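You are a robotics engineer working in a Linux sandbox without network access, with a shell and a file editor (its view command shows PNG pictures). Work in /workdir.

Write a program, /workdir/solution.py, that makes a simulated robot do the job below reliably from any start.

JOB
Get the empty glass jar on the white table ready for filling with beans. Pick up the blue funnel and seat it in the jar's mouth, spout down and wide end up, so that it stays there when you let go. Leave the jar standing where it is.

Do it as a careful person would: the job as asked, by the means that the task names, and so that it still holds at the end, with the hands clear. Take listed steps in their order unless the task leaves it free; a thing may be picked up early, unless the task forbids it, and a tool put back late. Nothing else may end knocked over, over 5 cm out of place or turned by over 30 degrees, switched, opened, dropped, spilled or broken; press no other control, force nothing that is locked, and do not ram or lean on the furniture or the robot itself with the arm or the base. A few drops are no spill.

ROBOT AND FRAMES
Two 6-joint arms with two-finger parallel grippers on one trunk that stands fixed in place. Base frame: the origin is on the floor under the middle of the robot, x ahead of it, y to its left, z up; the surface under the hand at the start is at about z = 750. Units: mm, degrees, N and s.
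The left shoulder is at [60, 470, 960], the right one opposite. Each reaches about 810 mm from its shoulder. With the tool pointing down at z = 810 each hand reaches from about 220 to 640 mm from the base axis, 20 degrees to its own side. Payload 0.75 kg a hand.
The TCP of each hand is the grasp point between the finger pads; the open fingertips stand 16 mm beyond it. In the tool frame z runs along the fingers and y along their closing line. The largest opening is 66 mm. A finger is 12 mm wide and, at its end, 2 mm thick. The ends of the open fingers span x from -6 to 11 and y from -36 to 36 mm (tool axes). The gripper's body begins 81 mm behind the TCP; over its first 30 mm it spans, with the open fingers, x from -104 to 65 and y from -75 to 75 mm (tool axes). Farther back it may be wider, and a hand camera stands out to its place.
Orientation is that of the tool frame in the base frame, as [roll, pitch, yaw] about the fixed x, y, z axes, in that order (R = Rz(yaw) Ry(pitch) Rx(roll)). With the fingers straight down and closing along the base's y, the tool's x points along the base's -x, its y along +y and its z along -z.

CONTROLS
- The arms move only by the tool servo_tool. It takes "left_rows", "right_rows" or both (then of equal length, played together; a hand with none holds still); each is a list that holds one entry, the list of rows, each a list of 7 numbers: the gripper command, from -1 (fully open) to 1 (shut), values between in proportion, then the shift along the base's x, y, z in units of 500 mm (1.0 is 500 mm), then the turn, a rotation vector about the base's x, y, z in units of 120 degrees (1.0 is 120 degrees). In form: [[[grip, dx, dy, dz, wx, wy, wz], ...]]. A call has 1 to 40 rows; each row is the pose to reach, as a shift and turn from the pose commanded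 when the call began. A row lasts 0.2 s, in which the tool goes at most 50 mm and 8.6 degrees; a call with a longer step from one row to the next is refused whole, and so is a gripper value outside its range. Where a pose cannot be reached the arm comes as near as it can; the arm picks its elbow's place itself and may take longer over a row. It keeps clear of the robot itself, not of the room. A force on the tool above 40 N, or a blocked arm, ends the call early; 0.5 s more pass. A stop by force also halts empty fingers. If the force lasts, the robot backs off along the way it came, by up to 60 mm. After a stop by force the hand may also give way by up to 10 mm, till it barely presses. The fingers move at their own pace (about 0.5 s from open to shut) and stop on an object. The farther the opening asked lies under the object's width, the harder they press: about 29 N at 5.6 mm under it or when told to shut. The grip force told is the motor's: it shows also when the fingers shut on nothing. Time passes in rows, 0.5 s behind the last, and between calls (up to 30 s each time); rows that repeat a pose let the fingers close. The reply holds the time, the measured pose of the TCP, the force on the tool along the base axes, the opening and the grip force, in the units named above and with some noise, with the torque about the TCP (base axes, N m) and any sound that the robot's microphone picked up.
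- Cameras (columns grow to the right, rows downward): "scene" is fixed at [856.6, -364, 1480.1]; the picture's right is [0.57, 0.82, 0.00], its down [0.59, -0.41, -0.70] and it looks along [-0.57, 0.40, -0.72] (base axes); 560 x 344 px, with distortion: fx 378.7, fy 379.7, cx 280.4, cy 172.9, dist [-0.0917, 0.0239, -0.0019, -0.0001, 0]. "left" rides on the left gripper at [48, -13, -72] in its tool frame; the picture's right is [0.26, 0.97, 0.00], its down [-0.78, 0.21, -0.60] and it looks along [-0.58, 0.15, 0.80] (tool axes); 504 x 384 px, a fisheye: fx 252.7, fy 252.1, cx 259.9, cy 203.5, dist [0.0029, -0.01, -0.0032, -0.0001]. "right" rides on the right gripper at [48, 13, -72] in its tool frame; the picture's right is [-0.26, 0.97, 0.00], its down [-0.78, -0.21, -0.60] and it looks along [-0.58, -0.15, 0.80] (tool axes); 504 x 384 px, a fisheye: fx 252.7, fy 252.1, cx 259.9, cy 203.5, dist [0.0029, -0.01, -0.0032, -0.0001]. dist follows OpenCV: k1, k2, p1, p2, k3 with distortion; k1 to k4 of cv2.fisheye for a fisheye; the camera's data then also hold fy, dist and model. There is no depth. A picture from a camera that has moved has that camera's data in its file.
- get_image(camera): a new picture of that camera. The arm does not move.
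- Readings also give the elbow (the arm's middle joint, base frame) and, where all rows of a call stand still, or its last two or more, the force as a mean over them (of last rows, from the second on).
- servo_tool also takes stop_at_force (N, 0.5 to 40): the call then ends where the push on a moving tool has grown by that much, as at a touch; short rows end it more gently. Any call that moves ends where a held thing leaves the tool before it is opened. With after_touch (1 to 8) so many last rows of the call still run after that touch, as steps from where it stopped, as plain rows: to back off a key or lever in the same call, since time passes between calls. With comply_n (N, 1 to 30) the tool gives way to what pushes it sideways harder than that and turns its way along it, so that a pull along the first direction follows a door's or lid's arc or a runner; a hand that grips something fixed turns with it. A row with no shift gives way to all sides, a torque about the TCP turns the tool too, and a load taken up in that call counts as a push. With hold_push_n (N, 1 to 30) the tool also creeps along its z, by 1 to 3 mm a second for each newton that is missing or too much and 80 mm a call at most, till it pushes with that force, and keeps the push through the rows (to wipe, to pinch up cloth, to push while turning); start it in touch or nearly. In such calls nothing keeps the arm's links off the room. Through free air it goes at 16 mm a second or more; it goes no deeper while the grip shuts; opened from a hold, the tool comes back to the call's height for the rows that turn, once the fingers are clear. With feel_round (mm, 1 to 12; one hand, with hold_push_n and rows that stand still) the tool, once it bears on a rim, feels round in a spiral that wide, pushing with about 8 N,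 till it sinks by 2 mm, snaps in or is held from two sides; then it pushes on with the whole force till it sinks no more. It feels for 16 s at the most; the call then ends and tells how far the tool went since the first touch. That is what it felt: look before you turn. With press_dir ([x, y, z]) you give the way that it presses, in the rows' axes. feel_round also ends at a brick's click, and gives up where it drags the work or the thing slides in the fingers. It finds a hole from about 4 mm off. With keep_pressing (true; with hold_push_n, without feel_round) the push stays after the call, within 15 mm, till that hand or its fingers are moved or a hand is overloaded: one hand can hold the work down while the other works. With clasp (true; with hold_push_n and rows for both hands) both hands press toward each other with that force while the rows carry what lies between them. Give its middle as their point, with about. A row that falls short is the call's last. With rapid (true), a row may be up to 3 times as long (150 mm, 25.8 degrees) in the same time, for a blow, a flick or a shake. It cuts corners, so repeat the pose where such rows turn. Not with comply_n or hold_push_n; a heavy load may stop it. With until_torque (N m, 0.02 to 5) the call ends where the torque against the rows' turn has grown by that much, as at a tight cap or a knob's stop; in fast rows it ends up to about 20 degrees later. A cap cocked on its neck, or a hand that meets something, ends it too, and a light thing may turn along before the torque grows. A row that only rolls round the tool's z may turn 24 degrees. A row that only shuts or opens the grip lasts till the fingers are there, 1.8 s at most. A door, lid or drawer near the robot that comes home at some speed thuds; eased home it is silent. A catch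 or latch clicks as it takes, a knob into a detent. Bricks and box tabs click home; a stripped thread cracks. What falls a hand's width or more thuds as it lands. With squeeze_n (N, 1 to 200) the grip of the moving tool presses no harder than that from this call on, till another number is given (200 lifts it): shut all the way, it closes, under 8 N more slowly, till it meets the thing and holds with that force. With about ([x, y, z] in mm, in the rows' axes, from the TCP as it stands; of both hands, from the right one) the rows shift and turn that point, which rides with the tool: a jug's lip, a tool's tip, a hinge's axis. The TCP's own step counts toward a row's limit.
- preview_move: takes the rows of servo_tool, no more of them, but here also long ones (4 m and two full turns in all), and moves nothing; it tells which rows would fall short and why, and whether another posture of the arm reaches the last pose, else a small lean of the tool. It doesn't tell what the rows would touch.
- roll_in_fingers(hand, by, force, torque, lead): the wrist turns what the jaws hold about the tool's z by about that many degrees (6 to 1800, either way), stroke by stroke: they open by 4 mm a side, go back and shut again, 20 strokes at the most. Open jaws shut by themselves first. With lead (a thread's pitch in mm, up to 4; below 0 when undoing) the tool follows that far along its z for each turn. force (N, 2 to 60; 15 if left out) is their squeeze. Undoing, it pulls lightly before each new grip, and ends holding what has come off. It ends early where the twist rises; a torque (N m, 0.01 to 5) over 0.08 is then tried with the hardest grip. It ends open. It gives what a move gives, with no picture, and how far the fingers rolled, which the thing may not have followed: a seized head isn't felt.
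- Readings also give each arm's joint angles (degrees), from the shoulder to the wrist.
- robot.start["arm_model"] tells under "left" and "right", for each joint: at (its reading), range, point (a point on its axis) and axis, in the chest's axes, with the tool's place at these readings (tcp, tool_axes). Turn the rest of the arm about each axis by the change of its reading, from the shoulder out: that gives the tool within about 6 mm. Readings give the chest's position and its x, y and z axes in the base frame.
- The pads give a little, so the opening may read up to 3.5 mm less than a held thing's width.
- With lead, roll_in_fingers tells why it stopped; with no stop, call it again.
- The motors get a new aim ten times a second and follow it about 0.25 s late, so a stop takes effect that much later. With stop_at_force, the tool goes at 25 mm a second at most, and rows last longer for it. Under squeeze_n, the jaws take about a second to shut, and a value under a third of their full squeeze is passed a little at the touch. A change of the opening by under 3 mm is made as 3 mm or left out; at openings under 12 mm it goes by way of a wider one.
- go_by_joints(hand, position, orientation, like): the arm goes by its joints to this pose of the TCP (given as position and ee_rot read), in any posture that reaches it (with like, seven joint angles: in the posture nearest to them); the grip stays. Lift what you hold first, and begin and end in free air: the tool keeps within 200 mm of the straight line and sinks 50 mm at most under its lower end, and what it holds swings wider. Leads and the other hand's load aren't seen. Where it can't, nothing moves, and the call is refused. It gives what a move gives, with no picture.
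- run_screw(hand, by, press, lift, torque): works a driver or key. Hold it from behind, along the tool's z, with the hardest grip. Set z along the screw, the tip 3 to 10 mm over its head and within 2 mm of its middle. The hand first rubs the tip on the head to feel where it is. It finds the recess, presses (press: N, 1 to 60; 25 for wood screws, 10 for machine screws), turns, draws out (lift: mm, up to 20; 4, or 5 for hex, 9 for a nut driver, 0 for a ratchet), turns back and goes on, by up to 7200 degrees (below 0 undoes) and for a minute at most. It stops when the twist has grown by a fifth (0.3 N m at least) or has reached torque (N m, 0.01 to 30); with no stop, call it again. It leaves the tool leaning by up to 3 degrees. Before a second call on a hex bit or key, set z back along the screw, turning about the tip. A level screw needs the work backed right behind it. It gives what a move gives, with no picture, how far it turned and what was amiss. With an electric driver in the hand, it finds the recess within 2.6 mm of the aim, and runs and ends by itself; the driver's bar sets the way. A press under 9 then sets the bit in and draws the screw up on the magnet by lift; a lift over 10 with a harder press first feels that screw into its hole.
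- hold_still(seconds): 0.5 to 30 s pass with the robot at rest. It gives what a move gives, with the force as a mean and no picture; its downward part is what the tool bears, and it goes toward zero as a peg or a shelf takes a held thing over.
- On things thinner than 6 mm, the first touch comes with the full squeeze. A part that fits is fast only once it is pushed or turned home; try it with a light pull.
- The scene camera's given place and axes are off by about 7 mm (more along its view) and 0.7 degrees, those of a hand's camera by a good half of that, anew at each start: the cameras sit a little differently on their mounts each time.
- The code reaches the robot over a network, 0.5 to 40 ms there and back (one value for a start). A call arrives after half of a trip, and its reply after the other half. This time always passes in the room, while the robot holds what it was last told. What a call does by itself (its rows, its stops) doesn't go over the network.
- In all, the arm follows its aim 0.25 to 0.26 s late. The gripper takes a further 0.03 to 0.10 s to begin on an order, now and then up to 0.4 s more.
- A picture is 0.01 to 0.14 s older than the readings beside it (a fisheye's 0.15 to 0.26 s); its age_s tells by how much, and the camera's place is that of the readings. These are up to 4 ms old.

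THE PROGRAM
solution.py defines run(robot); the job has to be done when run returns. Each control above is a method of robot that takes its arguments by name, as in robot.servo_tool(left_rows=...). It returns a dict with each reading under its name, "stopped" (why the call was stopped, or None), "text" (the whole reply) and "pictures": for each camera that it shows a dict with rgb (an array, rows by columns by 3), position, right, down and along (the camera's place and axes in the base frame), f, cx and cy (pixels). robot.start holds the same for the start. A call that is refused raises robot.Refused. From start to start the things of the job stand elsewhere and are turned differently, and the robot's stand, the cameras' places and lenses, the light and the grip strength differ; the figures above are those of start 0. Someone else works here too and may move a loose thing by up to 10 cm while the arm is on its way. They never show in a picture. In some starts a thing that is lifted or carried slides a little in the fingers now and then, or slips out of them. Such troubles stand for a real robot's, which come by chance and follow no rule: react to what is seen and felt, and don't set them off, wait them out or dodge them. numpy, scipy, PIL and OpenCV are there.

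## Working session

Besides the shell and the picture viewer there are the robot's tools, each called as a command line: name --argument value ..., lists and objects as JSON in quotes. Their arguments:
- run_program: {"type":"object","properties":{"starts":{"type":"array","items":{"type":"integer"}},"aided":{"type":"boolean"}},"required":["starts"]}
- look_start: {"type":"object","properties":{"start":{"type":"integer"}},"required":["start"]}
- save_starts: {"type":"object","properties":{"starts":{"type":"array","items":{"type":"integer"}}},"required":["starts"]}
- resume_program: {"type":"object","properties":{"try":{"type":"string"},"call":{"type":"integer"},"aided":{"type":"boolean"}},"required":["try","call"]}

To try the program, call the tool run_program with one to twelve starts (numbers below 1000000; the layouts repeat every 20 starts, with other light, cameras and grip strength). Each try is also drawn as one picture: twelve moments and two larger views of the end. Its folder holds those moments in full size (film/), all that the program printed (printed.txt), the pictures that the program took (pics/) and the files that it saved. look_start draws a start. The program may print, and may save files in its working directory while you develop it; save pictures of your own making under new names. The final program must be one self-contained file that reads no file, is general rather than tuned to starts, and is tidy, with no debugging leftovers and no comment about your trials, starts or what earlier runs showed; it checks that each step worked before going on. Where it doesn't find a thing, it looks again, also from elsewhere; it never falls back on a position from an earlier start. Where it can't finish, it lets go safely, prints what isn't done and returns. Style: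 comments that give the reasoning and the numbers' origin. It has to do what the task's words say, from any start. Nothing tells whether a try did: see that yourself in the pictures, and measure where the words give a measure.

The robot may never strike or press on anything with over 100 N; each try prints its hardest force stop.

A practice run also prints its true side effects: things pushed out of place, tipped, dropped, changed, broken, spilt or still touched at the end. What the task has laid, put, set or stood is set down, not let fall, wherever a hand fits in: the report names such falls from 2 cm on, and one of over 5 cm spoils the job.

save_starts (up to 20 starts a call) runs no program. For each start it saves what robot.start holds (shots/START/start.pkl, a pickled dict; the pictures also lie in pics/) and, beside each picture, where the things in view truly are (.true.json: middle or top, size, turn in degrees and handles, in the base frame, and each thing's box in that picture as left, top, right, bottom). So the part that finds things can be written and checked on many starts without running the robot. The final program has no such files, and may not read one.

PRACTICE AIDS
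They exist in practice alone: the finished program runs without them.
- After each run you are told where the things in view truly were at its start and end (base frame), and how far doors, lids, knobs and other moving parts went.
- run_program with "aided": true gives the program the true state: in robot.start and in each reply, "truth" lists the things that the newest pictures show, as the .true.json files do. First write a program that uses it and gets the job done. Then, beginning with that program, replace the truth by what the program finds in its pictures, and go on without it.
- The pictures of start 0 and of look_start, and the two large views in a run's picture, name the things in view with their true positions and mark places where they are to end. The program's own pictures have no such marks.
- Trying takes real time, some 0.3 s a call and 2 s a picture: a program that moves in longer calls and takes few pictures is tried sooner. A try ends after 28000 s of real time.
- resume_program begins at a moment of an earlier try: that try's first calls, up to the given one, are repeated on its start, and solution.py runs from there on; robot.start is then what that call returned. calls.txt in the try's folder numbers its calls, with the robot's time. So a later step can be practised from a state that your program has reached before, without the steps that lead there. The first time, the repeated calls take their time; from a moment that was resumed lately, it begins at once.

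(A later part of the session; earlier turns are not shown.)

```bash
cd /workdir; cat dev/p2_funnel.py dev/p3_jar.py
```

```text
# ------------------------------------------------------------------------------------ the funnel
# Its frame: origin in the middle of the rim, z out of the wide end, x toward the smaller tab.
# The shape is measured from close pictures.

FUNNEL_PROFILE = [(43.5, 0.0), (38.6, -23.7), (14.4, -50.7), (11.2, -72.0)]     # (radius, z)
FUNNEL_RADIUS, FUNNEL_HEIGHT = FUNNEL_PROFILE[0][0], -FUNNEL_PROFILE[-1][1]
TAB_CORNERS = [[(-36, 23.3), (-60.8, 19.2), (-63.3, 16.2), (-65.7, 4)],         # (x, half width)
               [(36, 22.2), (51.1, 18.8), (53.6, 15.8), (55.6, 4)]]
FUNNEL_SOLIDS = ([np.vstack([ring(*a, 48), ring(*b, 48)])
                  for a, b in zip(FUNNEL_PROFILE, FUNNEL_PROFILE[1:])]
                 + [np.array([(x, side * y, z) for x, y in tab for side in (-1, 1) for z in (0, -1.5)])
                    for tab in TAB_CORNERS])
FUNNEL_POINTS = np.vstack(FUNNEL_SOLIDS)


def poses_tilted(tilt, rolls, height=None):
    """The funnel tilted so far toward all sides, with its rim's middle at this height, or else
    touching the table."""
    turns = [turn(UP * yaw * DEG) @ turn([0, tilt, 0]) @ turn(UP * roll * DEG)
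             for yaw in range(0, 360, 24) for roll in rolls]
    return [pose(axes, UP * (height or TABLE_Z - (FUNNEL_POINTS @ axes[2]).min())) for axes in turns]


# It can rest on its spout, on its rim, or on its side, where the line from the spout's end to the
# cone's edge is level.
LYING_TILT = math.atan2(*np.subtract(FUNNEL_PROFILE[1], FUNNEL_PROFILE[3])[::-1])
RESTING_POSES = [poses_tilted(0, [0]), poses_tilted(math.pi, [0]),
                 poses_tilted(LYING_TILT, range(0, 360, 45))]
SEATED_POSES = poses_tilted(0, [0], SEAT_Z) + poses_tilted(25 * DEG, range(0, 360, 60), SEAT_Z)


def tilt_of(frame):
    return angle(frame[:3, 2], UP) / DEG


def silhouette(view, solids, frame):
    mask = np.zeros(view.blue.shape, np.uint8)
    for solid in solids:
        corners = np.round(view.project(place(frame, solid)) * 8).astype(np.int32)
        cv2.fillConvexPoly(mask, cv2.convexHull(corners), 1, cv2.LINE_8, 3)
    return mask > 0


def grown(mask, pixels):
    return cv2.dilate(mask.astype(np.uint8), np.ones((2 * round(pixels) + 1,) * 2)) > 0


def funnel_outline(view, blob, middle):
    edge = view.outline(blob, 0, 16 / view.pixel_size(middle))     # the tabs' holes are 14 mm wide
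    return Outline(view, edge[::len(edge) // 200 + 1]) if len(edge) >= 30 else None


def fit_funnel(outline, guess, trust, reach=6.0):
    """The pose near the guess whose silhouette runs through the outline.  trust holds what leaving
    the guess costs per mm and per degree, as pixels of one edge point; it settles what the outline
    leaves open.  Edge points farther off than reach hardly count."""

    def misses(x, scale):
        miss = outline.misses(FUNNEL_SOLIDS, nudged(guess, x))
        return np.r_[np.sign(miss) * scale * np.sqrt(np.log1p((miss / scale) ** 2)), x * trust]

    x = np.zeros(6)
    for scale in (reach, 1.0):
        x = least_squares(misses, x, args=(scale,), max_nfev=15, xtol=1e-3, ftol=1e-3).x
    return nudged(guess, x)


def overlap(view, blob, frame):
    """Agreement of a blue region with the funnel in this pose, 1 at best.  Dark things may hide
    it, and a tab is half hole."""
    body = silhouette(view, FUNNEL_SOLIDS[:3], frame)
    tabs = silhouette(view, FUNNEL_SOLIDS[3:], frame) & ~body
    bare = ~blob & ~view.dark
    wrong = np.sum(blob & ~body & ~tabs) + np.sum(body & bare) + 0.4 * np.sum(tabs & bare)
    return 1 - wrong / max(blob.sum(), 1)


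def funnel_match(view, blob, outline, frame):
    """The share of the outline that lies on the silhouette, lessened where the areas disagree."""
    near = max(1.0, 0.8 / view.pixel_size(frame[:3, 3]))
    on_line = np.mean(np.exp(-(outline.misses(FUNNEL_SOLIDS, frame) / near) ** 2 / 2))
    return on_line * np.clip(overlap(view, blob, frame), 0, 1)


def track_funnel(view, guess, trust):
    """The funnel's pose near a guess, and how well it matches the picture."""
    expected = silhouette(view, FUNNEL_SOLIDS, guess)
    _, labels = cv2.connectedComponents(view.blue.astype(np.uint8))
    blob = view.blue & np.isin(labels, labels[expected & view.blue])
    blob &= grown(expected, min(60, 30 / view.pixel_size(guess[:3, 3])))
    outline = funnel_outline(view, blob, guess[:3, 3])
    if outline is None:
        return guess, 0.0
    frame = fit_funnel(outline, guess, trust)
    return frame, funnel_match(view, blob, outline, frame)


def blue_blobs(view):
    """Blue regions that have about the funnel's size, if they lie on the table within reach."""
    count, labels = cv2.connectedComponents(grown(view.blue, 2).astype(np.uint8))
    for label in range(1, count):
        blob = view.blue & (labels == label)
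        pixel = np.argwhere(blob).mean(0)[::-1]
        spot = view.on_level(pixel, TABLE_Z + 45)[0]
        area = blob.sum() * view.pixel_size(spot) ** 2      # a whole funnel shows 4000 to 7000 mm2
        if 100 < spot[0] < 950 and abs(spot[1]) < 900 and 1500 < area < 20000:
            outline = funnel_outline(view, blob, spot)
            if outline is not None:
                yield blob, outline, pixel, spot


def read_blob(view, blob, outline, pixel, frames, tries):
    """Fit the funnel to a blue region, starting from the likeliest of these poses at their own
    heights.  A fit counts for less the farther it has to leave the height and tilt it began with."""
    trust = [0.02, 0.02, 0.15, 0.25, 0.25, 0.03] if view.fisheye else [0.02, 0.02, 0.3, 0.5, 0.5, 0.03]
    guesses = []
    for frame in frames:
        middle = place(frame, [0, 0, -15])      # about the middle of its silhouette
        guesses.append(shifted(frame, view.on_level(pixel, middle[2])[0] - middle))
    for guess in sorted(guesses, key=lambda g: -overlap(view, blob, g))[:tries]:
        lying = 30 < tilt_of(guess) < 150       # then it can roll, and the tries are coarser
        frame = fit_funnel(outline, guess, np.minimum(trust, [1, 1, 1, 0.1, 0.1, 1]) if lying else trust)
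        strayed = ((tilt_of(frame) - tilt_of(guess)) / 25) ** 2 + ((frame[2, 3] - guess[2, 3]) / 45) ** 2
        yield funnel_match(view, blob, outline, frame) * math.exp(-strayed / 2), frame


def find_funnel(view, others=(), jar=None):
    """The funnel's pose in this view, or None.  One silhouette can fit a standing and a lying
    funnel alike, so other views of the same moment help to choose."""
    readings = []
    for blob, outline, pixel, spot in blue_blobs(view):
        kinds = list(RESTING_POSES)
        if jar is not None and np.linalg.norm(view.on_level(pixel, SEAT_Z - 15)[0, :2] - jar[:2, 3]) < 70:
            kinds.append(SEATED_POSES)
        for frames in kinds:
            readings += read_blob(view, blob, outline, pixel, frames, 3 + len(frames) // 50)
    readings = sorted((r for r in readings if r[0] > 0.5), key=lambda reading: -reading[0])[:8]
    scores = np.array([match for match, _ in readings])
    print("  readings", [(round(m, 2), round(tilt_of(f)), round(f[2, 3])) for m, f in readings])  # DEBUG
    for other in others:
        seconds = np.zeros(len(readings))
        for blob, outline, pixel, spot in blue_blobs(other):
            for i, (_, frame) in enumerate(readings):
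                if np.linalg.norm(other.on_level(pixel, frame[2, 3] - 10)[0] - frame[:3, 3]) < 80:
                    match, second = next(read_blob(other, blob, outline, pixel, [frame], 1))
                    seconds[i] = max(seconds[i], match * (angle(frame[:3, 2], second[:3, 2]) < 20 * DEG))
        scores *= 0.3 + seconds
    return readings[np.argmax(scores)][1] if readings else None


# ------------------------------------------------------------------------------------ the jar
# Its frame: origin in the middle of the mouth, z up, x toward a corner of the eight-sided body.
# Clear glass shows as thin dark lines where its wall is seen edge-on, and its floor as a grey patch.


def octagon(radius, z):
    corners = ring(radius, z, 8)
    sides = np.roll(corners, -1, 0) - corners
    shares = (np.arange(8) + 0.5) / 8
    return ((corners[:, None] + shares[:, None] * sides[:, None]).reshape(-1, 3),
            np.repeat(unit(sides), 8, 0))


def circle(radius, z):
    return ring(radius, z, 64), np.cross(UP, ring(1, 0, 64))


UPRIGHTS = np.vstack([ring(54, z, 8) for z in np.linspace(-95, -40, 4)])
JAR_LINES = [circle(40.5, -2.5), circle(36.8, -17), octagon(53.5, -26), octagon(53.5, -111),
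             octagon(54.5, -107), (UPRIGHTS, np.tile(UP, (len(UPRIGHTS), 1)))]
JAR_POINTS, JAR_TANGENTS = (np.vstack(part) for part in zip(*JAR_LINES))
JAR_PART = np.concatenate([[i] * len(points) for i, (points, _) in enumerate(JAR_LINES)])
LIP, NECK, SHOULDER, FLOOR, BASE, UPRIGHT = range(6)


class Glass:
    """How much a picture looks like the jar's lines, at any pixel and across any direction."""

    def __init__(self, view, hidden=None, blur=1.1):
        self.view = view
        grey = np.minimum(view.rgb.max(2) * 0.5 + view.rgb.mean(2) * 0.5, 1.15)
        slopes = [gaussian_filter(grey, blur, order=order) * blur ** sum(order)
                  for order in ((0, 2), (1, 1), (2, 0), (0, 1), (1, 0))]
        # Only the table can show through the glass: wide dark areas are something else.
        ground = cv2.morphologyEx(grey, cv2.MORPH_CLOSE, np.ones((7, 7)))
        open_ = cv2.erode(((ground > 0.55) & ~view.blue).astype(np.uint8), np.ones((5, 5))) > 0
        if hidden is not None:
            open_ &= ~hidden
        self.maps = np.dstack(slopes + [np.ones_like(grey)]) * open_[..., None]

    def read(self, pixels, normals):
        """Line strength, step strength (lighter along the normal) and whether the pixel is in view."""
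        shape = pixels.shape[:-1]
        flat = pixels.reshape(-1, shape[-1], 2).astype(np.float32)
        values = np.vstack([cv2.remap(self.maps[..., 3 * i:3 * i + 3], flat, None, cv2.INTER_LINEAR)
                            .reshape(-1, 3).T for i in (0, 1)])
        xx, xy, yy, x, y, seen = values.reshape(6, *shape)
        nx, ny = normals[..., 0], normals[..., 1]
        across = xx * nx * nx + 2 * xy * nx * ny + yy * ny * ny
        askew = np.abs(xx + yy - across) + np.abs((yy - xx) * nx * ny + xy * (nx * nx - ny * ny))
        step = x * nx + y * ny
        line = across - askew - 0.5 * np.abs(step)
        step = step - np.abs(y * nx - x * ny) - np.abs(across)
        return np.clip(line / 0.05, 0, 1), np.clip(step / 0.025, 0, 1), seen

    def trace(self, points, tangents):
        """Pixels of points on the jar's lines, and the lines' normals there, pointing outward."""
        pixels = self.view.project(points)
        return pixels, unit(self.view.project(points + tangents) - pixels)[..., ::-1] * [-1, 1]

    def evidence(self, pixels, normals, part):
        line, step, seen = self.read(pixels, normals)
        return np.where(part == FLOOR, 0.7 * step, line), seen

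    def fit(self, guess, trust, reach=4.0):
        """Draw the model onto the lines near it.  trust holds what leaving the guess costs per mm
        and per degree.  Gives the pose, the share of the lines in view that are found there, and
        the share of them that is in view."""
        x, steps = np.zeros(6), np.arange(-2, 2.1, 0.2)
        for width in np.geomspace(reach, 0.8, 12):
            frame = nudged(guess, x)
            points = place(frame, JAR_POINTS)
            pixels, normals = self.trace(points, JAR_TANGENTS @ frame[:3, :3].T)
            found, _ = self.evidence(pixels + (steps * width)[:, None, None] * normals, normals, JAR_PART)
            found = found * np.exp(-steps ** 2 / 2)[:, None]
            offset = width * steps @ found / (found.sum(0) + 1e-6)
            weight = found.max(0)
            slopes = np.column_stack([((self.view.project(place(nudged(frame, d), JAR_POINTS)) - pixels)
                                       * normals).sum(1) for d in np.eye(6)])
            x += np.linalg.solve(slopes.T * weight @ slopes + np.diag(trust) ** 2,
                                 1.3 * slopes.T @ (weight * offset) - np.square(trust) * x)
        frame = nudged(guess, x)
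        return (frame, *self.match(frame))

    def match(self, frame):
        pixels, normals = self.trace(place(frame, JAR_POINTS), JAR_TANGENTS @ frame[:3, :3].T)
        found, seen = self.evidence(pixels + np.arange(-1, 1.1, 0.5)[:, None, None] * normals, normals, JAR_PART)
        seen = seen.min(0) > 0.9
        return found.max(0)[seen].sum() / max(seen.sum(), 40), seen.mean()

    def search(self, low, high, step):
        """Likely poses of the jar, standing on the table between these corners, best first."""
        xs, ys = np.arange(low[0], high[0], step), np.arange(low[1], high[1], step)
        spots = np.stack(np.meshgrid(xs, ys, [TABLE_Z + JAR_HEIGHT], indexing="ij"), -1).reshape(-1, 3)
        pixels = self.view.project(spots)
        shown = np.flatnonzero(((pixels > 0) & (pixels < self.view.size)).all(1))
        scores = np.zeros((3, len(spots)))
        for k, score in enumerate(scores):
            axes = turn(UP * k * 15 * DEG)
            points, tangents = JAR_POINTS[::3] @ axes.T, JAR_TANGENTS[::3] @ axes.T
            for some in np.array_split(shown, len(shown) // 3000 + 1):
                if len(some):
                    score[some] = self.evidence(*self.trace(spots[some, None] + points, tangents),
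                                                JAR_PART[::3])[0].mean(1)
        best = scores.max(0).reshape(len(xs), len(ys))
        peaks = np.flatnonzero((best == cv2.dilate(best, np.ones((5, 5)))) & (best > 0.03))
        return [pose(turn(UP * scores[:, i].argmax() * 15 * DEG), spots[i])
                for i in sorted(peaks, key=lambda i: -best.flat[i])[:8]]


def find_jar(view, low=(170, -560), high=(800, 560), hidden=None):
    """The jar's pose, if the picture shows it standing between these corners.  Of the model's
    lines a jar shows about half, other things a quarter at the most."""
    pixel = view.pixel_size(np.r_[np.add(low, high) / 2, TABLE_Z + JAR_HEIGHT])
    starts = Glass(view, hidden, max(1.3, 1.5 / pixel)).search(low, high, 4.0)
    glass = Glass(view, hidden, max(0.9, 0.9 / pixel))
    trust = [0.1, 0.1, 0.3, 0.6, 0.6, 0.1] if view.fisheye else [0.1, 0.1, 3, 9, 9, 0.1]
    best, least = None, 0.32
    for start, yaw in itertools.product(starts, (0, 15, 30)):
        frame, found, seen = glass.fit(start @ pose(turn(UP * yaw * DEG), 0), trust, max(2.0, 3 / pixel))
        if found * min(seen / 0.75, 1) > least:
            best, least = frame, found * min(seen / 0.75, 1)
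    print("  find jar", None if best is None else best[:3, 3], None if best is None else best[:2, 2] / DEG, round(least, 2))  # DEBUG
    return best


def track_jar(view, guess, trust, hidden=None):
    pixel = view.pixel_size(guess[:3, 3])
    return Glass(view, hidden, max(0.9, 0.9 / pixel)).fit(guess, trust, max(1.5, 3 / pixel))
```

```bash
cd /workdir; cat dev/p4_arm.py dev/p5_plan.py
```

```text
# ------------------------------------------------------------------------------------ the arms

FULL_OPENING = 66.0
FINGER_TIP = 16.0
# A finger's end, from its outline in the hand cameras: (z, least x, most x, inner y, outer y),
# y counted from the pad's face.
FINGER_SECTIONS = [(FINGER_TIP, -4.0, 5.6, -0.65, 1.3), (-29.0, -18.5, 15.3, 3.0, 18.8)]
# Half the angle by which a joint's command has to turn back before the joint follows (friction).
JOINT_SLACK = np.array([0.15, 0.9, 0.45, 0.12, 0.2, 0.2]) * DEG
PARKED = np.array([0, -10, 100, 0, 90, 0]) * DEG
# Points on the hand, in the tool frame: half-open fingers, camera, body and wrist.
HAND_POINTS = np.array([*itertools.product((-5, 6), (-21, 21), [FINGER_TIP]),
                        *itertools.product((-18, 16), (-38, 38), [-30]),
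                        *itertools.product((30, 68), (-33, 33), [-58]),
                        *itertools.product((-104, -50, 10, 65), (-75, -25, 25, 75), (-81, -111)),
                        *itertools.product((-45, 45), (-45, 45), (-160, -220))], float)


def about_y(a):
    c, s, o = np.cos(a), np.sin(a), np.zeros_like(a)
    return np.moveaxis(np.array([[c, o, s], [o, o + 1, o], [-s, o, c]]), (0, 1), (-2, -1))


def about_z(a):
    c, s, o = np.cos(a), np.sin(a), np.zeros_like(a)
    return np.moveaxis(np.array([[c, -s, o], [s, c, o], [o, o, o + 1]]), (0, 1), (-2, -1))


def finger_solids(opening):
    return [np.array([(x, side * (opening / 2 + y), z) for z, x0, x1, y0, y1 in FINGER_SECTIONS
                      for x in (x0, x1) for y in (y0, y1)]) for side in (-1, 1)]


class Trouble(Exception):
    """A step did not work; the job goes on with a fresh look at the table."""


class Arm:
    """One arm with its gripper and camera.  Joint angles here are geometric, alike for both arms:
    bearing, upper arm from the vertical, elbow bend, forearm roll, wrist bend, hand roll."""

    def __init__(self, robot, side, readings):
        self.robot, self.side, self.readings = robot, side, readings
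        model = robot.start["arm_model"][side]
        shoulder, elbow, wrist = np.array(model["point"], float)[[1, 3, 5]]
        self.shoulder = shoulder + robot.start["chest position"]
        self.upper, self.fore = np.linalg.norm(elbow - shoulder), np.linalg.norm(wrist - elbow)
        self.hand = np.linalg.norm(model["tcp"] - wrist)
        self.slack = np.zeros(6)        # where in its slack each joint's command stands
        self.grip = -1.0
        self.held = None                # the funnel's pose in the tool frame, while it is held
        camera = np.array(robot.start["pictures"][side]["position"], float)
        self.mount = place(np.linalg.inv(self.tool), camera)     # the camera in the tool frame
        self.mount_proof = 0

    @property
    def tool(self):
        axes = Rotation.from_euler("xyz", self.readings[self.side + "_ee_rot"], degrees=True)
        return pose(axes.as_matrix(), self.readings[self.side + "_position"])

    @property
    def opening(self):
        return self.readings[self.side + "_grip_width"]

    def joints(self, tool):
        """Joint angles for a pose or a stack of poses, elbow up and wrist bent downward."""
        to_wrist = tool[..., :3, 3] - self.hand * tool[..., :3, 2] - self.shoulder
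        span = np.linalg.norm(to_wrist, axis=-1)
        bend = np.arccos(np.clip((span ** 2 - self.upper ** 2 - self.fore ** 2)
                                 / (2 * self.upper * self.fore), -1, 1))
        bearing = np.arctan2(to_wrist[..., 1], to_wrist[..., 0])
        lean = (np.arccos(to_wrist[..., 2] / span)
                - np.arctan2(self.fore * np.sin(bend), self.upper + self.fore * np.cos(bend)))
        m = np.swapaxes(about_z(bearing) @ about_y(lean + bend), -1, -2) @ tool[..., :3, :3]
        return np.stack([bearing, lean, bend, np.arctan2(m[..., 1, 2], m[..., 0, 2]),
                         np.arccos(np.clip(m[..., 2, 2], -1, 1)),
                         np.arctan2(m[..., 2, 1], -m[..., 2, 0])], -1)

    def tool_at(self, q):
        upper = about_z(q[0]) @ about_y(q[1])
        fore = upper @ about_y(q[2])
        axes = fore @ about_z(q[3]) @ about_y(q[4]) @ about_z(q[5])
        return pose(axes, self.shoulder + self.upper * upper[:, 2] + self.fore * fore[:, 2]
                    + self.hand * axes[:, 2])

    def strain(self, tools):
        """Cost of poses: 0 in the middle of the joints' ranges, 1 for each joint at its last
        usable angle, infinite beyond.  The usable angles keep some degrees off the joints' stops,
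        off the stretched elbow and off the straight wrist, where the arm is hard to steer."""
        q = self.joints(tools) / DEG
        last = np.array([[-120, -85, 20, -150, 14, -166], [120, 77, 155, 150, 120, 166]])
        easy = np.array([[-90, -40, 45, -60, 40, -120], [90, 65, 130, 60, 100, 120]])
        over = np.maximum(((q[..., None, :] - easy) / (last - easy)).max(-2), 0)
        return np.where(over.max(-1) > 1, np.inf, (over ** 2).sum(-1))

    def play(self, path, **options):
        """Run through these joint angles, a row each.  Each joint's command leads by its slack in
        the way that the joint goes, else a joint that turns back would stay behind by 2 cm."""
        start = self.joints(self.tool)
        origin, slack, before, rows = self.tool_at(start), self.slack, start, []
        last = origin
        for q in path:
            slack = np.clip(slack + 12 * (q - before), -JOINT_SLACK, JOINT_SLACK)
            aim, before = self.tool_at(q + slack - self.slack), q
            shift, spin = gap(last, aim)
            count = math.ceil(max(np.linalg.norm(shift) / 48, np.linalg.norm(spin) / DEG / 8.3, 1))
            for share in np.arange(1, count + 1) / count:
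                row = gap(origin, nudged(last, np.r_[shift, spin / DEG] * share))
                rows.append([self.grip, *(row[0] / 500).tolist(), *(row[1] / DEG / 120).tolist()])
            last = aim
        reply = self.robot.servo_tool(**{self.side + "_rows": [rows + rows[-1:]]}, **options)
        self.readings.update(reply)
        # A joint that has stuck stands in its slack by what it is behind; one that has run, at the edge.
        reached = self.joints(self.tool)
        stuck = np.exp(-np.abs(reached - start) / (0.6 * DEG))
        self.slack = np.clip(slack + stuck * (before - reached), -JOINT_SLACK, JOINT_SLACK)
        print(f"  play {self.side} t {reply['t']} n {len(rows)} miss", np.round(gap(self.tool_at(before), self.tool)[0], 1), "w", self.opening, "F", reply[self.side + "_wrist_force"], reply["stopped"] or "")  # DEBUG
        if reply["stopped"]:
            raise Trouble(f"the {self.side} arm was stopped: {reply['stopped']}")

    def lowest(self, tool):
        """Height of the lowest point of the hand and of what it holds."""
        points = HAND_POINTS if self.held is None else np.vstack([HAND_POINTS, place(self.held, FUNNEL_POINTS)])
        return place(tool, points)[:, 2].min()

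    def raised(self, tool, z=CARRY_Z):
        return shifted(tool, UP * max(0.0, z - self.lowest(tool)))

    def travel(self, goal):
        """A long move above all things.  The joints go in step, which keeps them in their ranges."""
        if self.lowest(self.tool) < CARRY_Z - 10:
            self.move(self.raised(self.tool), within=8)
        aim = self.joints(self.raised(goal))
        while True:
            start = self.joints(self.tool)
            way = [self.tool_at(q) for q in np.linspace(start, aim, 12)]
            pace = 38 if self.held is None else 25
            count = math.ceil(11 * max(max(np.linalg.norm(shift) / pace, np.linalg.norm(spin) / DEG / 7)
                                       for shift, spin in map(gap, way, way[1:])) + 1e-6)
            path = np.linspace(start, aim, count + 1)[1:23]     # under half a turn a call
            self.play([self.joints(self.raised(self.tool_at(q))) for q in path])
            if count <= 22:
                return

    def park(self):
        """Fold up beside the shoulder, out of the other arm's way."""
        if np.linalg.norm(gap(self.tool, self.tool_at(PARKED))[0]) > 40:
            self.travel(self.tool_at(PARKED))

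    def move(self, goal, pace=20.0, within=1.5):
        """A straight move, repeated until the reading is that near to the goal."""
        for _ in range(4):
            start = self.tool
            shift, spin = gap(start, goal)
            if np.linalg.norm(shift) < within and np.linalg.norm(spin) < max(1, within / 2) * DEG:
                return
            count = min(math.ceil(max(np.linalg.norm(shift) / pace, np.linalg.norm(spin) / DEG / 5)), 25)
            self.play([self.joints(nudged(start, np.r_[shift, spin / DEG] * share))
                       for share in np.arange(1, count + 1) / count])

    def set_fingers(self, opening, **options):
        self.grip = float(np.clip(1 - 2 * opening / FULL_OPENING, -1, 1))
        self.play([self.joints(self.tool)] * 2, **options)

    def look(self):
        picture = self.robot.get_image(camera=self.side)["pictures"][self.side]
        view = View(picture)
        self.find_mount(view)
        view.origin = place(self.tool, self.mount)
        LOG.append(dict(cam=self.side, pic=picture, tool=self.tool, opening=self.opening, mount=self.mount, t=self.readings["t"]))  # DEBUG
        return view

    def find_mount(self, view):
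        """The camera sits some 3 mm off its stated place along each axis; the outlines of the
        open fingers tell by how much.  The picture that shows most of them counts."""
        if self.opening < FULL_OPENING - 3 or self.mount_proof > 220:
            return
        tool, solids = self.tool, finger_solids(self.opening)
        view.origin = place(tool, self.mount)
        tips = view.project(place(tool, [(0, side * self.opening / 2, 10) for side in (-1, 1)]))
        edge = view.outline(cv2.GaussianBlur(view.rgb[..., 2], (0, 0), 0.6) < 0.4, 2)
        edge = edge[np.linalg.norm(edge[:, None] - tips, axis=2).min(1) < 55]
        if len(edge) < 120:
            return
        outline = Outline(view, edge)

        def misses(offset):
            return outline.misses(solids, shifted(tool, -tool[:3, :3] @ offset))

        guesses = sorted(itertools.product((-7.0, -3.5, 0.0, 3.5, 7.0), repeat=3),
                         key=lambda offset: np.minimum(np.abs(misses(offset)), 4).mean())
        fit = min((least_squares(misses, guess, loss="cauchy") for guess in guesses[:3]),
                  key=lambda result: result.cost)
        proof = np.sum(np.abs(fit.fun) < 1)
        print("  mount", self.side, np.round(self.mount + fit.x, 1), proof, len(edge))  # DEBUG
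        if proof > max(self.mount_proof, 150) and np.abs(fit.x).max() < 14:
            self.mount, self.mount_proof = self.mount + fit.x, proof


# ------------------------------------------------------------------------------------ planning
# The funnel is wider than the fingers open, so they pinch its wall, one inside and one outside.

WALL_SLOPE = 10 * DEG       # the band under the rim tapers by this much
GRIP_DEPTH = 14.0           # the band is 24 mm deep, then the cone would meet the inner finger
APPROACH_OPENING = 36.0     # leaves 17 mm on either side of the wall
FIRST_LOOK = 110.0          # from here the whole funnel shows, even 3 cm off its expected place
HOVER = 70.0                # over the seat; the spout then clears the jar's mouth by 28 mm
PLINTH_X, PLINTH_Z = 170.0, 835.0       # front and top of the plate that the arms stand on
YAWS = np.array([pose(turn(UP * yaw * DEG), 0) for yaw in range(0, 360, 10)])


def wall_grasp(bearing, lean, side):
    """The tool in the funnel's frame, pinching the wall at this bearing and leaning along the
    wall; a positive lean lowers the camera.  side tells which finger is outside."""
    outward = np.array([math.cos(bearing), math.sin(bearing), 0])
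    down = -UP * math.cos(WALL_SLOPE) - outward * math.sin(WALL_SLOPE)
    y = side * (outward * math.cos(WALL_SLOPE) - UP * math.sin(WALL_SLOPE))
    z = turn(-y * lean) @ down
    middle = outward * (FUNNEL_RADIUS - 0.7) + down * GRIP_DEPTH / 2
    return pose(np.column_stack([np.cross(y, z), y, z]),
                middle - z * (FINGER_TIP - GRIP_DEPTH / 2 / math.cos(lean)))


def wall_grasps():
    """All grasps with their costs.  The tabs cover 32 degrees to either side of the x axis, and
    a finger 20 more.  The camera sees the funnel and the jar best with a slight positive lean."""
    grasps, costs = [], []
    for half, offset, lean, side in itertools.product((90, 270), range(-35, 36, 10), range(-55, 46, 10), (-1, 1)):
        grasps.append(wall_grasp((half + offset) * DEG, lean * DEG, side))
        costs.append(0.2 * (offset / 35) ** 2 + ((lean - 15) / (25 if lean > 15 else 55)) ** 2)
    return np.array(grasps), np.array(costs)


GRASPS, GRASP_COSTS = wall_grasps()


def stood_off(funnel, grasp, distance):
    """The tool drawn back from a grasp (or from a stack of them), half-way between the
    directions of the wall and of the fingers; both lie in the wall's plane."""
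    along = grasp[..., :3, 2]
    closing = grasp[..., :3, 1]
    wall = unit(UP - closing * closing[..., 2:])
    tool = np.array(grasp)
    tool[..., :3, 3] += distance * unit(wall - along)
    return funnel @ tool


def lifted(tools, height):
    tools = np.array(tools)
    tools[..., 2, 3] += height
    return tools


def clutter_in(view):
    """Places of the coloured things on the table (bowls, a sponge), all under 6 cm high."""
    rgb = cv2.GaussianBlur(view.rgb, (0, 0), 1.0)
    coloured = (np.ptp(rgb, axis=2) > 0.2) & ~grown(view.blue, 4)
    spots = view.on_level(np.argwhere(coloured)[::5, ::-1], TABLE_Z + 35)[:, :2]
    return cKDTree(np.vstack([spots, [(-1e4, 0)]]))


def bare_table(view, spots):
    """For each spot, whether the picture shows nothing but the table's white for 6 cm around."""
    grey = cv2.GaussianBlur(view.rgb, (0, 0), 0.8)
    plain = (grey.min(2) > 0.6) & (np.ptp(grey, axis=2) < 0.1)
    pixels = view.project(spots[:, None] + np.vstack([ring(r, 0, 16) for r in (12, 28, 44, 60)]))
    return (view.shows(pixels) & (sample(plain * 1.0, pixels) > 0.5)).all(1)


class Planner:
    """Weighs arm poses against the joints' ranges and the things on the table."""

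    def __init__(self, jar, clutter):
        self.jar, self.clutter = jar, clutter

    def cost(self, arm, tools):
        points = HAND_POINTS @ np.swapaxes(tools[..., :3, :3], -1, -2) + tools[..., None, :3, 3]
        x, z = points[..., 0], points[..., 2]
        to_jar = np.maximum(np.linalg.norm(points[..., :2] - self.jar[:2, 3], axis=-1) - JAR_RADIUS,
                            z - TABLE_Z - JAR_HEIGHT)
        room = np.min([z - TABLE_Z, to_jar, np.maximum(x - PLINTH_X, z - PLINTH_Z)], 0).min(-1)
        low = z < TABLE_Z + 70
        near = np.full(z.shape, np.inf)
        near[low] = self.clutter.query(points[low][:, :2])[0]
        return (arm.strain(tools) + np.where(room < 6, np.inf, (np.maximum(40 - room, 0) / 30) ** 2)
                + 2 * np.clip(1 - near.min(-1) / 35, 0, 1))

    def picking(self, arm, funnel, grasps=GRASPS):
        """Cost of each grasp: looking, coming near, gripping and lifting."""
        return np.max([self.cost(arm, stood_off(funnel, grasps, distance)) for distance in (FIRST_LOOK, 45, 0)]
                      + [self.cost(arm, lifted(funnel @ grasps, CARRY_Z - TABLE_Z))], 0)

    def setting(self, arm, target, grasps=GRASPS):
        """Cost of bringing the funnel down to the target, for each of YAWS and each grasp."""
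        tools = (target @ YAWS)[:, None] @ grasps
        height = max(HOVER, CARRY_Z + FUNNEL_HEIGHT - target[2, 3])
        return np.maximum(self.cost(arm, tools), arm.strain(lifted(tools, height)))

    def seat(self):
        return pose(np.eye(3), [*self.jar[:2, 3], SEAT_Z])

    def relay_spots(self, views):
        """Free spots for a funnel standing on its spout, those in easy reach of both arms first."""
        spots = np.array(list(itertools.product(range(280, 560, 20), range(-300, 301, 20), [TABLE_Z])), float)
        free = (np.any([bare_table(view, spots) for view in views], 0)
                & (np.linalg.norm(spots[:, :2] - self.jar[:2, 3], axis=1) > 170)
                & (self.clutter.query(spots[:, :2])[0] > 110))
        spots = spots[free]
        # Well in from the table's edge, so that it stays on the table should it tip over.
        order = np.argsort(np.hypot(spots[:, 0] - 390, spots[:, 1]) + np.abs(spots[:, 1]))
        return [pose(np.eye(3), spot + UP * FUNNEL_HEIGHT) for spot in spots[order]]

    def choose(self, arms, funnel, views):
        """The arm and the grasp for the next pick.  Where one arm can't reach both things with ease,
        it pays to stand the funnel between the arms first; then the spot for that comes third."""
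        seating = {arm: GRASP_COSTS + self.setting(arm, self.seat()).min(0) for arm in arms}
        options = []
        for arm in arms:
            picking = self.picking(arm, funnel)
            options.append((picking + seating[arm], arm, None))
            for spot in self.relay_spots(views)[:1]:
                if tilt_of(funnel) < 20 and np.linalg.norm(gap(funnel, spot)[0]) < 60:
                    continue
                onward = min((self.picking(other, spot) + seating[other]).min() for other in arms)
                options.append((picking + GRASP_COSTS + self.setting(arm, spot).min(0) + onward + 1.0, arm, spot))
        costs, arm, spot = min(options, key=lambda option: option[0].min())
        print("  options", [(o[1].side, o[2] is not None, round(o[0].min(), 2)) for o in options])  # DEBUG
        if not np.isfinite(costs.min()):
            raise Trouble("no grasp of the funnel is within reach")
        return arm, GRASPS[np.argmin(costs)], spot
```

```bash
cd /workdir; cat dev/e3.py; cat dev/show.py; cat dev/t_plan.py; cat dev/t_jar3.py; ls runs; ls runs/*004*; nproc; free -g
```

```text
import pickle
LOG=[]
np.set_printoptions(precision=1,suppress=True,linewidth=170)
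TAPER=10*DEG
def grasp_frame(psi,tau,side,depth=14.0):
    er=np.array([math.cos(psi),math.sin(psi),0]); t=np.cross(UP,er)
    w=-UP*math.cos(TAPER)-er*math.sin(TAPER); n=er*math.cos(TAPER)-UP*math.sin(TAPER)
    y=side*n; x0=np.cross(y,w)
    z=w*math.cos(tau)-x0*math.sin(tau); x=np.cross(y,z)   # tau>0: camera below
    c=er*(FUNNEL_RADIUS-0.7)+w*depth/2
    return pose(np.column_stack([x,y,z]),c-z*(FINGER_TIP-depth/2/math.cos(tau)))
def track(view,guess,trust=0.1):
    m=blue_mask(view); near=cv2.dilate(silhouette(view,FUNNEL_SOLIDS,guess).astype(np.uint8),np.ones((31,31)))>0
    e=view.outline(m&near,0)
    f,q=fit_funnel(Outline(view,e[::2]),guess,trust)
    print('  funnel',f[:3,3],'axis',f[:3,2]/DEG,'yaw',round(math.atan2(f[1,0],f[0,0])/DEG),'q',round(q,2),len(e)); LOG[-1]['funnel']=f
    return f
def run(robot):
    try: go(robot)
    finally: pickle.dump(LOG,open('log.pkl','wb'))
def go(robot):
    T={t['name']:t for t in robot.start['truth']}
    rd=dict(robot.start); arms={s:Arm(robot,s,rd) for s in('left','right')}
    for a in arms.values(): print(a.joints(a.tool)/DEG,gap(a.tool,a.tool_at(a.joints(a.tool))))
    Rf=about_z(T['funnel']['yaw']*DEG); F=pose(Rf,np.array([*T['funnel']['centre'][:2],822])+Rf@[5,0,0]); J=np.array([*T['glass jar']['centre'][:2],862.])
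    best=None
    for a in arms.values():
      for tau in np.arange(25,56,5)*DEG:
        for side in(-1,1):
            G0=grasp_frame(90*DEG,tau,side)
            seats=np.array([pose(about_z(g),J+[0,0,25]) for g in np.arange(0,360,5)*DEG])
            c=a.strain(seats@G0)+a.strain(np.array([shifted(s,[0,0,70]) for s in seats])@G0); k=np.argmin(c)
            for psi in np.r_[45:136:5,225:316:5]*DEG:
                G=grasp_frame(psi,tau,side); cost=c[k]+a.strain(F@G)+a.strain(shifted(F@G,[0,0,130]))+tau
                if best is None or cost<best[0]: best=(cost,a,tau,side,psi,G,seats[k]@G0@np.linalg.inv(G))
    cost,a,tau,side,psi,G,seat=best; print(cost,a.side,tau/DEG,side,psi/DEG,a.joints(F@G)/DEG,a.joints(seat@G)/DEG)
    o=arms['left' if a.side=='right' else 'right']; q=o.joints(o.tool); q[0]=0; q[1:]=np.array([0,90,0,90,0])*DEG; o.travel(o.tool_at(q))
    a.travel(shifted(F@G,[0,0,130])); F=track(a.look(),F)
    a.set_fingers(36)
    for h in(70,35):
        a.move(shifted(F@G,[0,0,h])); F=track(a.look(),F)
    a.move(F@G,pace=10); F=track(a.look(),F); print('off',gap(a.tool,F@G)[0])
    a.move(F@G,pace=10)
    a.set_fingers(0); F=track(a.look(),F)
    H=np.linalg.inv(a.tool)@F; print('in hand',gap(np.linalg.inv(G),H)[0],gap(np.linalg.inv(G),H)[1]/DEG)
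    a.move(shifted(a.tool,[0,0,135]),within=5); F=track(a.look(),a.tool@H)
    H=np.linalg.inv(a.tool)@F; print('in hand',gap(np.linalg.inv(G),H)[0],gap(np.linalg.inv(G),H)[1]/DEG)
    Hi=np.linalg.inv(H)
    a.travel(shifted(seat@Hi,[0,0,75]))
    for h in(70,35,8):
        a.move(shifted(seat@Hi,[0,0,h]),pace=10); F=track(a.look(),a.tool@H)
    LOG.append(dict(cam='scene',pic=robot.get_image(camera='scene')['pictures']['scene']))
    a.set_fingers(30); F=track(a.look(),F)
    a.move(shifted(a.tool,[0,0,70]),within=5); F=track(a.look(),F)
    r=robot.get_image(camera='scene'); print(r['truth']); LOG.append(dict(cam='scene',pic=r['pictures']['scene']))
import sys,pickle
for f in ('p0_head','p1_view','p2_funnel','p3_jar','p4_arm'):
    try: exec(open(f'/workdir/dev/{f}.py').read())
    except FileNotFoundError: pass
np.set_printoptions(precision=1,suppress=True,linewidth=170)
def getview(e):
    v=View(e['pic'])
    if 'tool' in e: v.origin=place(e['tool'],e['mount'])
    return v
def draw(e,label=''):
    v=getview(e); im=np.clip(v.rgb[:,:,::-1]*190,0,255).astype(np.uint8).copy()
    if e.get('funnel') is not None:
        m=silhouette(v,FUNNEL_SOLIDS,e['funnel']).astype(np.uint8)
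        cv2.drawContours(im,cv2.findContours(m,cv2.RETR_EXTERNAL,cv2.CHAIN_APPROX_NONE)[0],-1,(0,0,255),1)
    if e.get('jar') is not None:
        for u in v.project(place(e['jar'],JAR_POINTS))[::2]: cv2.circle(im,tuple(np.round(u).astype(int)),0,(0,200,0),-1)
    cv2.putText(im,label,(5,22),0,0.7,(0,0,255),2)
    return cv2.resize(im,(504,384)) if im.shape[:2]!=(384,504) else im
def sheet(ims,out,cols=3,scale=1.0):
    ims=ims+[np.zeros_like(ims[0])]*(-len(ims)%cols)
    im=np.vstack([np.hstack(ims[r:r+cols]) for r in range(0,len(ims),cols)])
    cv2.imwrite(out,cv2.resize(im,None,fx=scale,fy=scale,interpolation=cv2.INTER_AREA))
def load(run):
    import glob
    return pickle.load(open(sorted(glob.glob(f'/workdir/runs/{run}/log.pkl'))[-1],'rb'))
if __name__=='__main__':
    ims=[]
    for a in sys.argv[1:]:
        run,_,idx=a.partition(':'); L=load(run)
        for i in (eval(f'[{idx}]') if idx else range(len(L))): ims.append(draw(L[i],f'{run[-7:]} {i} {L[i]["cam"]}'))
    sheet(ims,'/workdir/v/z.png',4 if len(ims)>6 else 3,0.75 if len(ims)>6 else 0.9)
exec(open('t_jar3.py').read().split("if __name__=='__main__':")[0]); exec(open('p5_plan.py').read())
class Rb: pass
for i in range(20):
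    d=pickle.load(open(f'../shots/{i}/start.pkl','rb')); T=truth(i); rb=Rb(); rb.start=d
    arms=[Arm(rb,s,dict(d)) for s in('left','right')]
    t=time.time(); V=[View(d['pictures'][c]) for c in('scene','left','right')]
    import io,contextlib
    with contextlib.redirect_stdout(io.StringIO()): J=find_jar(V[0]); F=find_funnel(V[0],V[1:],J)
    P=Planner(J,clutter_in(V[0])); a,G,spot=P.choose(arms,F,V)
    w=unit(UP-G[:3,1]*G[2,1]); lean=math.atan2(-G[:3,0]@w,-G[:3,2]@w)/DEG
    print(i,T['funnel']['tilt'],round(tilt_of(F)),a.side,'lean',round(lean),a.joints(F@G)/DEG,None if spot is None else spot[:2,3],round(time.time()-t,1))
import sys,json,time; sys.argv=['x']
exec(open('show.py').read().split("if __name__")[0])
def truth(i):
    T={}
    for c in ['scene','left','right']:
        for t in json.load(open(f'../shots/{i}/pics/000_{c}.true.json'))['things']: T.setdefault(t['name'],t)
    return T
if __name__=='__main__':
  for i in range(40):
    d=pickle.load(open(f'../shots/{i}/start.pkl','rb')); J=np.array([*truth(i)['glass jar']['centre'][:2],862])
    out=f'{i}'
    for c in ('scene','right'):
        t=time.time(); r=find_jar(View(d['pictures'][c]),[180,-520],[760,520])
        ok=[x for x in r if np.linalg.norm(x[0][:3,3]-J)<45]; bad=[x for x in r if np.linalg.norm(x[0][:3,3]-J)>70]
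        out+=f' | {c} '+(f'{ok[0][0][:3,3]-J} {ok[0][1]:.2f} {ok[0][2]:.2f}' if ok else 'none')+(f' false {bad[0][1]:.2f} {bad[0][2]:.2f}' if bad else '')+f' {time.time()-t:.1f}s'
    print(out)
002_start0
003_start0
003_start2
004_start0
004_start1
runs/004_start0:
calls.txt
film
film.png
log.pkl
pics
printed.txt
solution.py

runs/004_start1:
calls.txt
film
film.png
log.pkl
pics
printed.txt
solution.py
2
               total        used        free      shared  buff/cache   available
Mem:               3           0           3           0           0           3
Swap:              0           0           0
```

View /workdir/start0/pics/000_scene.png

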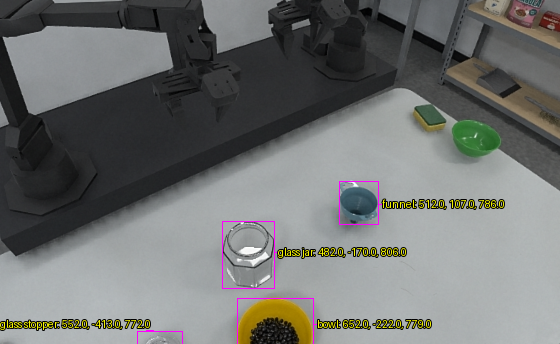

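```bash
cd /workdir; cat runs/004_start1/printed.txt; cat runs/004_start1/calls.txt | head -60; cd dev; python show.py 004_start1
```

```text
[-61.   32.8  46.2   0.  101.7 -60.9] (array([ 0., -0.,  0.]), array([-0., -0., -0.]))
[ 49.    9.1  67.6   0.1 103.8  49. ] (array([0., 0., 0.]), array([-0.,  0.,  0.]))
0.4363323129985824 right 25.0 -1 280.0 [ 48.1  50.4  70.5  27.4  42.2 -38.4] [ 52.   26.   98.3 -32.9  53.9 118.5]
  play left t 3.8 n 14 miss [0.6 0.2 4.1] w 66.0 F [14.6, -1.5, 6.5] 
  play right t 7.2 n 13 miss [ -2.   -3.2 -10.3] w 66.0 F [-14.5, -14.3, -2.0] 
  mount right [ 47.6  12.9 -70.3] 246 260
  funnel [347.5  14.5 826.5] axis [ 0.5 -2.3 57.2] yaw 61 q 1.0 247
  play right t 8.6 n 2 miss [1.9 2.  1.2] w 36.0 F [-2.5, -2.1, 3.3] 
  play right t 9.9 n 3 miss [ 0.8 -4.9 -6.6] w 36.0 F [2.9, 2.7, 6.0] 
  play right t 11.0 n 1 miss [-2.  -0.4 -3. ] w 36.0 F [-1.4, -2.2, -4.1] 
  play right t 11.9 n 1 miss [ 0.2  0.4 -0.6] w 36.0 F [-5.7, -4.8, -5.7] 
  funnel [348.7  11.8 827.6] axis [ 0.4 -2.  57.3] yaw 60 q 0.97 296
  play right t 13.1 n 2 miss [-1.4 -2.3 -0.1] w 36.0 F [2.2, 3.6, 5.3] 
  play right t 14.1 n 1 miss [-2.4 -2.4 -4.6] w 36.0 F [-9.5, -10.6, 3.1] 
  play right t 15.0 n 1 miss [-0.2  0.  -1.1] w 36.0 F [-13.5, -14.9, 0.3] 
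  funnel [349.3  10.4 826.9] axis [ 0.3 -2.5 57.2] yaw 60 q 0.87 339
  play right t 16.6 n 4 miss [-1.  -0.5 -2.6] w 36.0 F [4.4, 5.3, 4.4] 
  play right t 17.5 n 1 miss [-0.6 -1.2 -2. ] w 36.0 F [-4.6, -3.0, -7.5] 
  play right t 18.5 n 1 miss [1.1 0.7 1.4] w 36.0 F [-4.0, -4.1, -5.8] 
  play right t 19.4 n 1 miss [0.4 1.  0.4] w 36.0 F [10.5, 11.7, -5.1] 
  funnel [349.8   8.1 827.3] axis [-0.2 -3.2 57.2] yaw 59 q 0.55 611
off [-0.3 -4.3  0.1]
  play right t 20.4 n 1 miss [-0.7  0.3 -2.8] w 36.0 F [14.3, 14.8, -6.3] 
  play right t 21.4 n 1 miss [ 0.3 -0.3 -1. ] w 36.0 F [12.6, 13.7, -6.5] 
  play right t 22.7 n 2 miss [0.4 0.3 0.4] w 2.2 F [13.1, 15.0, -0.1] 
  funnel [353.3   7.3 829. ] axis [ 4.  -5.1 56.9] yaw 58 q 0.94 306
in hand [-1.2 -2.4 -2.3] [-3.5 -0.4  2.8]
  play right t 24.9 n 7 miss [4.6 3.4 0.6] w 2.2 F [-1.6, -1.6, -9.2] 
  play right t 25.8 n 1 miss [2.2 3.  5.3] w 2.2 F [10.3, 11.2, -2.6] 
  play right t 26.8 n 1 miss [-0.5  0.1  0.5] w 2.2 F [15.2, 16.2, 0.2] 
  funnel [352.2   7.3 963.7] axis [ 2.9 -5.3 57. ] yaw 58 q 0.88 194
in hand [-0.8 -2.  -1.7] [-3.  -0.8  2.2]
  play right t 31.2 n 18 miss [-0.6  1.  11.2] w 2.2 F [11.6, 12.3, -0.5] 
  play right t 32.3 n 2 miss [-1.8 -0.7  0.9] w 2.2 F [9.8, 14.6, 0.4] 
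  play right t 33.2 n 1 miss [ 0.1 -0.6  0.8] w 2.2 F [-9.1, -8.9, -2.2] 
  funnel [ 409.6 -179.9  958. ] axis [-1.9 -0.3 57.3] yaw -56 q 0.73 389
  play right t 34.9 n 4 miss [-1.6  0.3  1.4] w 2.2 F [2.2, 1.7, 6.7] 
  play right t 35.8 n 1 miss [-0.6 -0.9 -0.6] w 2.2 F [-9.0, -9.3, -0.6] 
  funnel [ 408.9 -180.1  921.4] axis [-1.1 -0.4 57.3] yaw -55 q 0.76 428
  play right t 37.2 n 3 miss [-0.1 -0.5 -0.2] w 2.2 F [0.2, 2.1, 6.2] 
  funnel [ 409.6 -179.6  894.5] axis [-1.4 -0.2 57.3] yaw -56 q 0.56 572
  play right t 39.1 n 2 miss [ 0.  -0.   0.1] w 30.2 F [-1.6, -2.7, -1.3] 
  funnel [ 407.4 -178.   888.2] axis [-8.9 11.8 55.4] yaw -70 q 0.25 630
  play right t 40.8 n 4 miss [ 0.4 -0.2 -2.1] w 30.2 F [0.5, -0.9, -9.7] 
  funnel [ 407.  -180.4  889.2] axis [-2.6 -3.  57.2] yaw -51 q 0.94 242
[{'name': 'funnel', 'centre': [410.0, -175.0, 856.0], 'size': [121.0, 87.0, 72.0], 'yaw': -51.0, 'tilt': 4, 'foot_top_z': [815.0, 896.0]}, {'name': 'glass jar', 'centre': [410.0, -179.0, 806.0], 'size': [110.0, 110.0, 112.0], 'yaw': -139.0, 'tilt': 0, 'foot_top_z': [750.0, 862.0]}, {'name': 'bowl', 'centre': [571.0, -185.0, 779.0], 'size': [136.0, 136.0, 58.0], 'yaw': -90.0, 'tilt': 0, 'foot_top_z': [750.0, 808.0]}, {'name': 'sponge', 'centre': [365.0, 516.0, 766.0], 'corners': [[418.0, 529.0, 753.0], [333.0, 560.0, 753.0], [313.0, 503.0, 753.0], [397.0, 473.0, 767.0]], 'top_z': 782.0}, {'name': 'bowl', 'centre': [525.0, 515.0, 779.0], 'size': [136.0, 136.0, 58.0], 'yaw': -90.0, 'tilt': 0, 'foot_top_z': [750.0, 808.0]}, {'name': 'glass stopper', 'centre': [552.0, -463.0, 772.0], 'size': [83.0, 83.0, 44.0], 'yaw': -90.0, 'tilt': 0, 'foot_top_z': [750.0, 794.0]}]
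1 3.8 s servo_tool
2 7.2 s servo_tool
3 7.2 s get_image
4 8.6 s servo_tool
5 9.9 s servo_tool
6 11.0 s servo_tool
7 11.9 s servo_tool
8 11.9 s get_image
9 13.1 s servo_tool
10 14.1 s servo_tool
11 15.0 s servo_tool
12 15.0 s get_image
13 16.6 s servo_tool
14 17.5 s servo_tool
15 18.5 s servo_tool
16 19.4 s servo_tool
17 19.4 s get_image
18 20.4 s servo_tool
19 21.4 s servo_tool
20 22.7 s servo_tool
21 22.7 s get_image
22 24.9 s servo_tool
23 25.8 s servo_tool
24 26.8 s servo_tool
25 26.8 s get_image
26 31.2 s servo_tool
27 32.3 s servo_tool
28 33.2 s servo_tool
29 33.2 s get_image
30 34.9 s servo_tool
31 35.8 s servo_tool
32 35.8 s get_image
33 37.2 s servo_tool
34 37.2 s get_image
35 37.4 s get_image
36 39.1 s servo_tool
37 39.1 s get_image
38 40.8 s servo_tool
39 40.8 s get_image
40 40.9 s get_image
```

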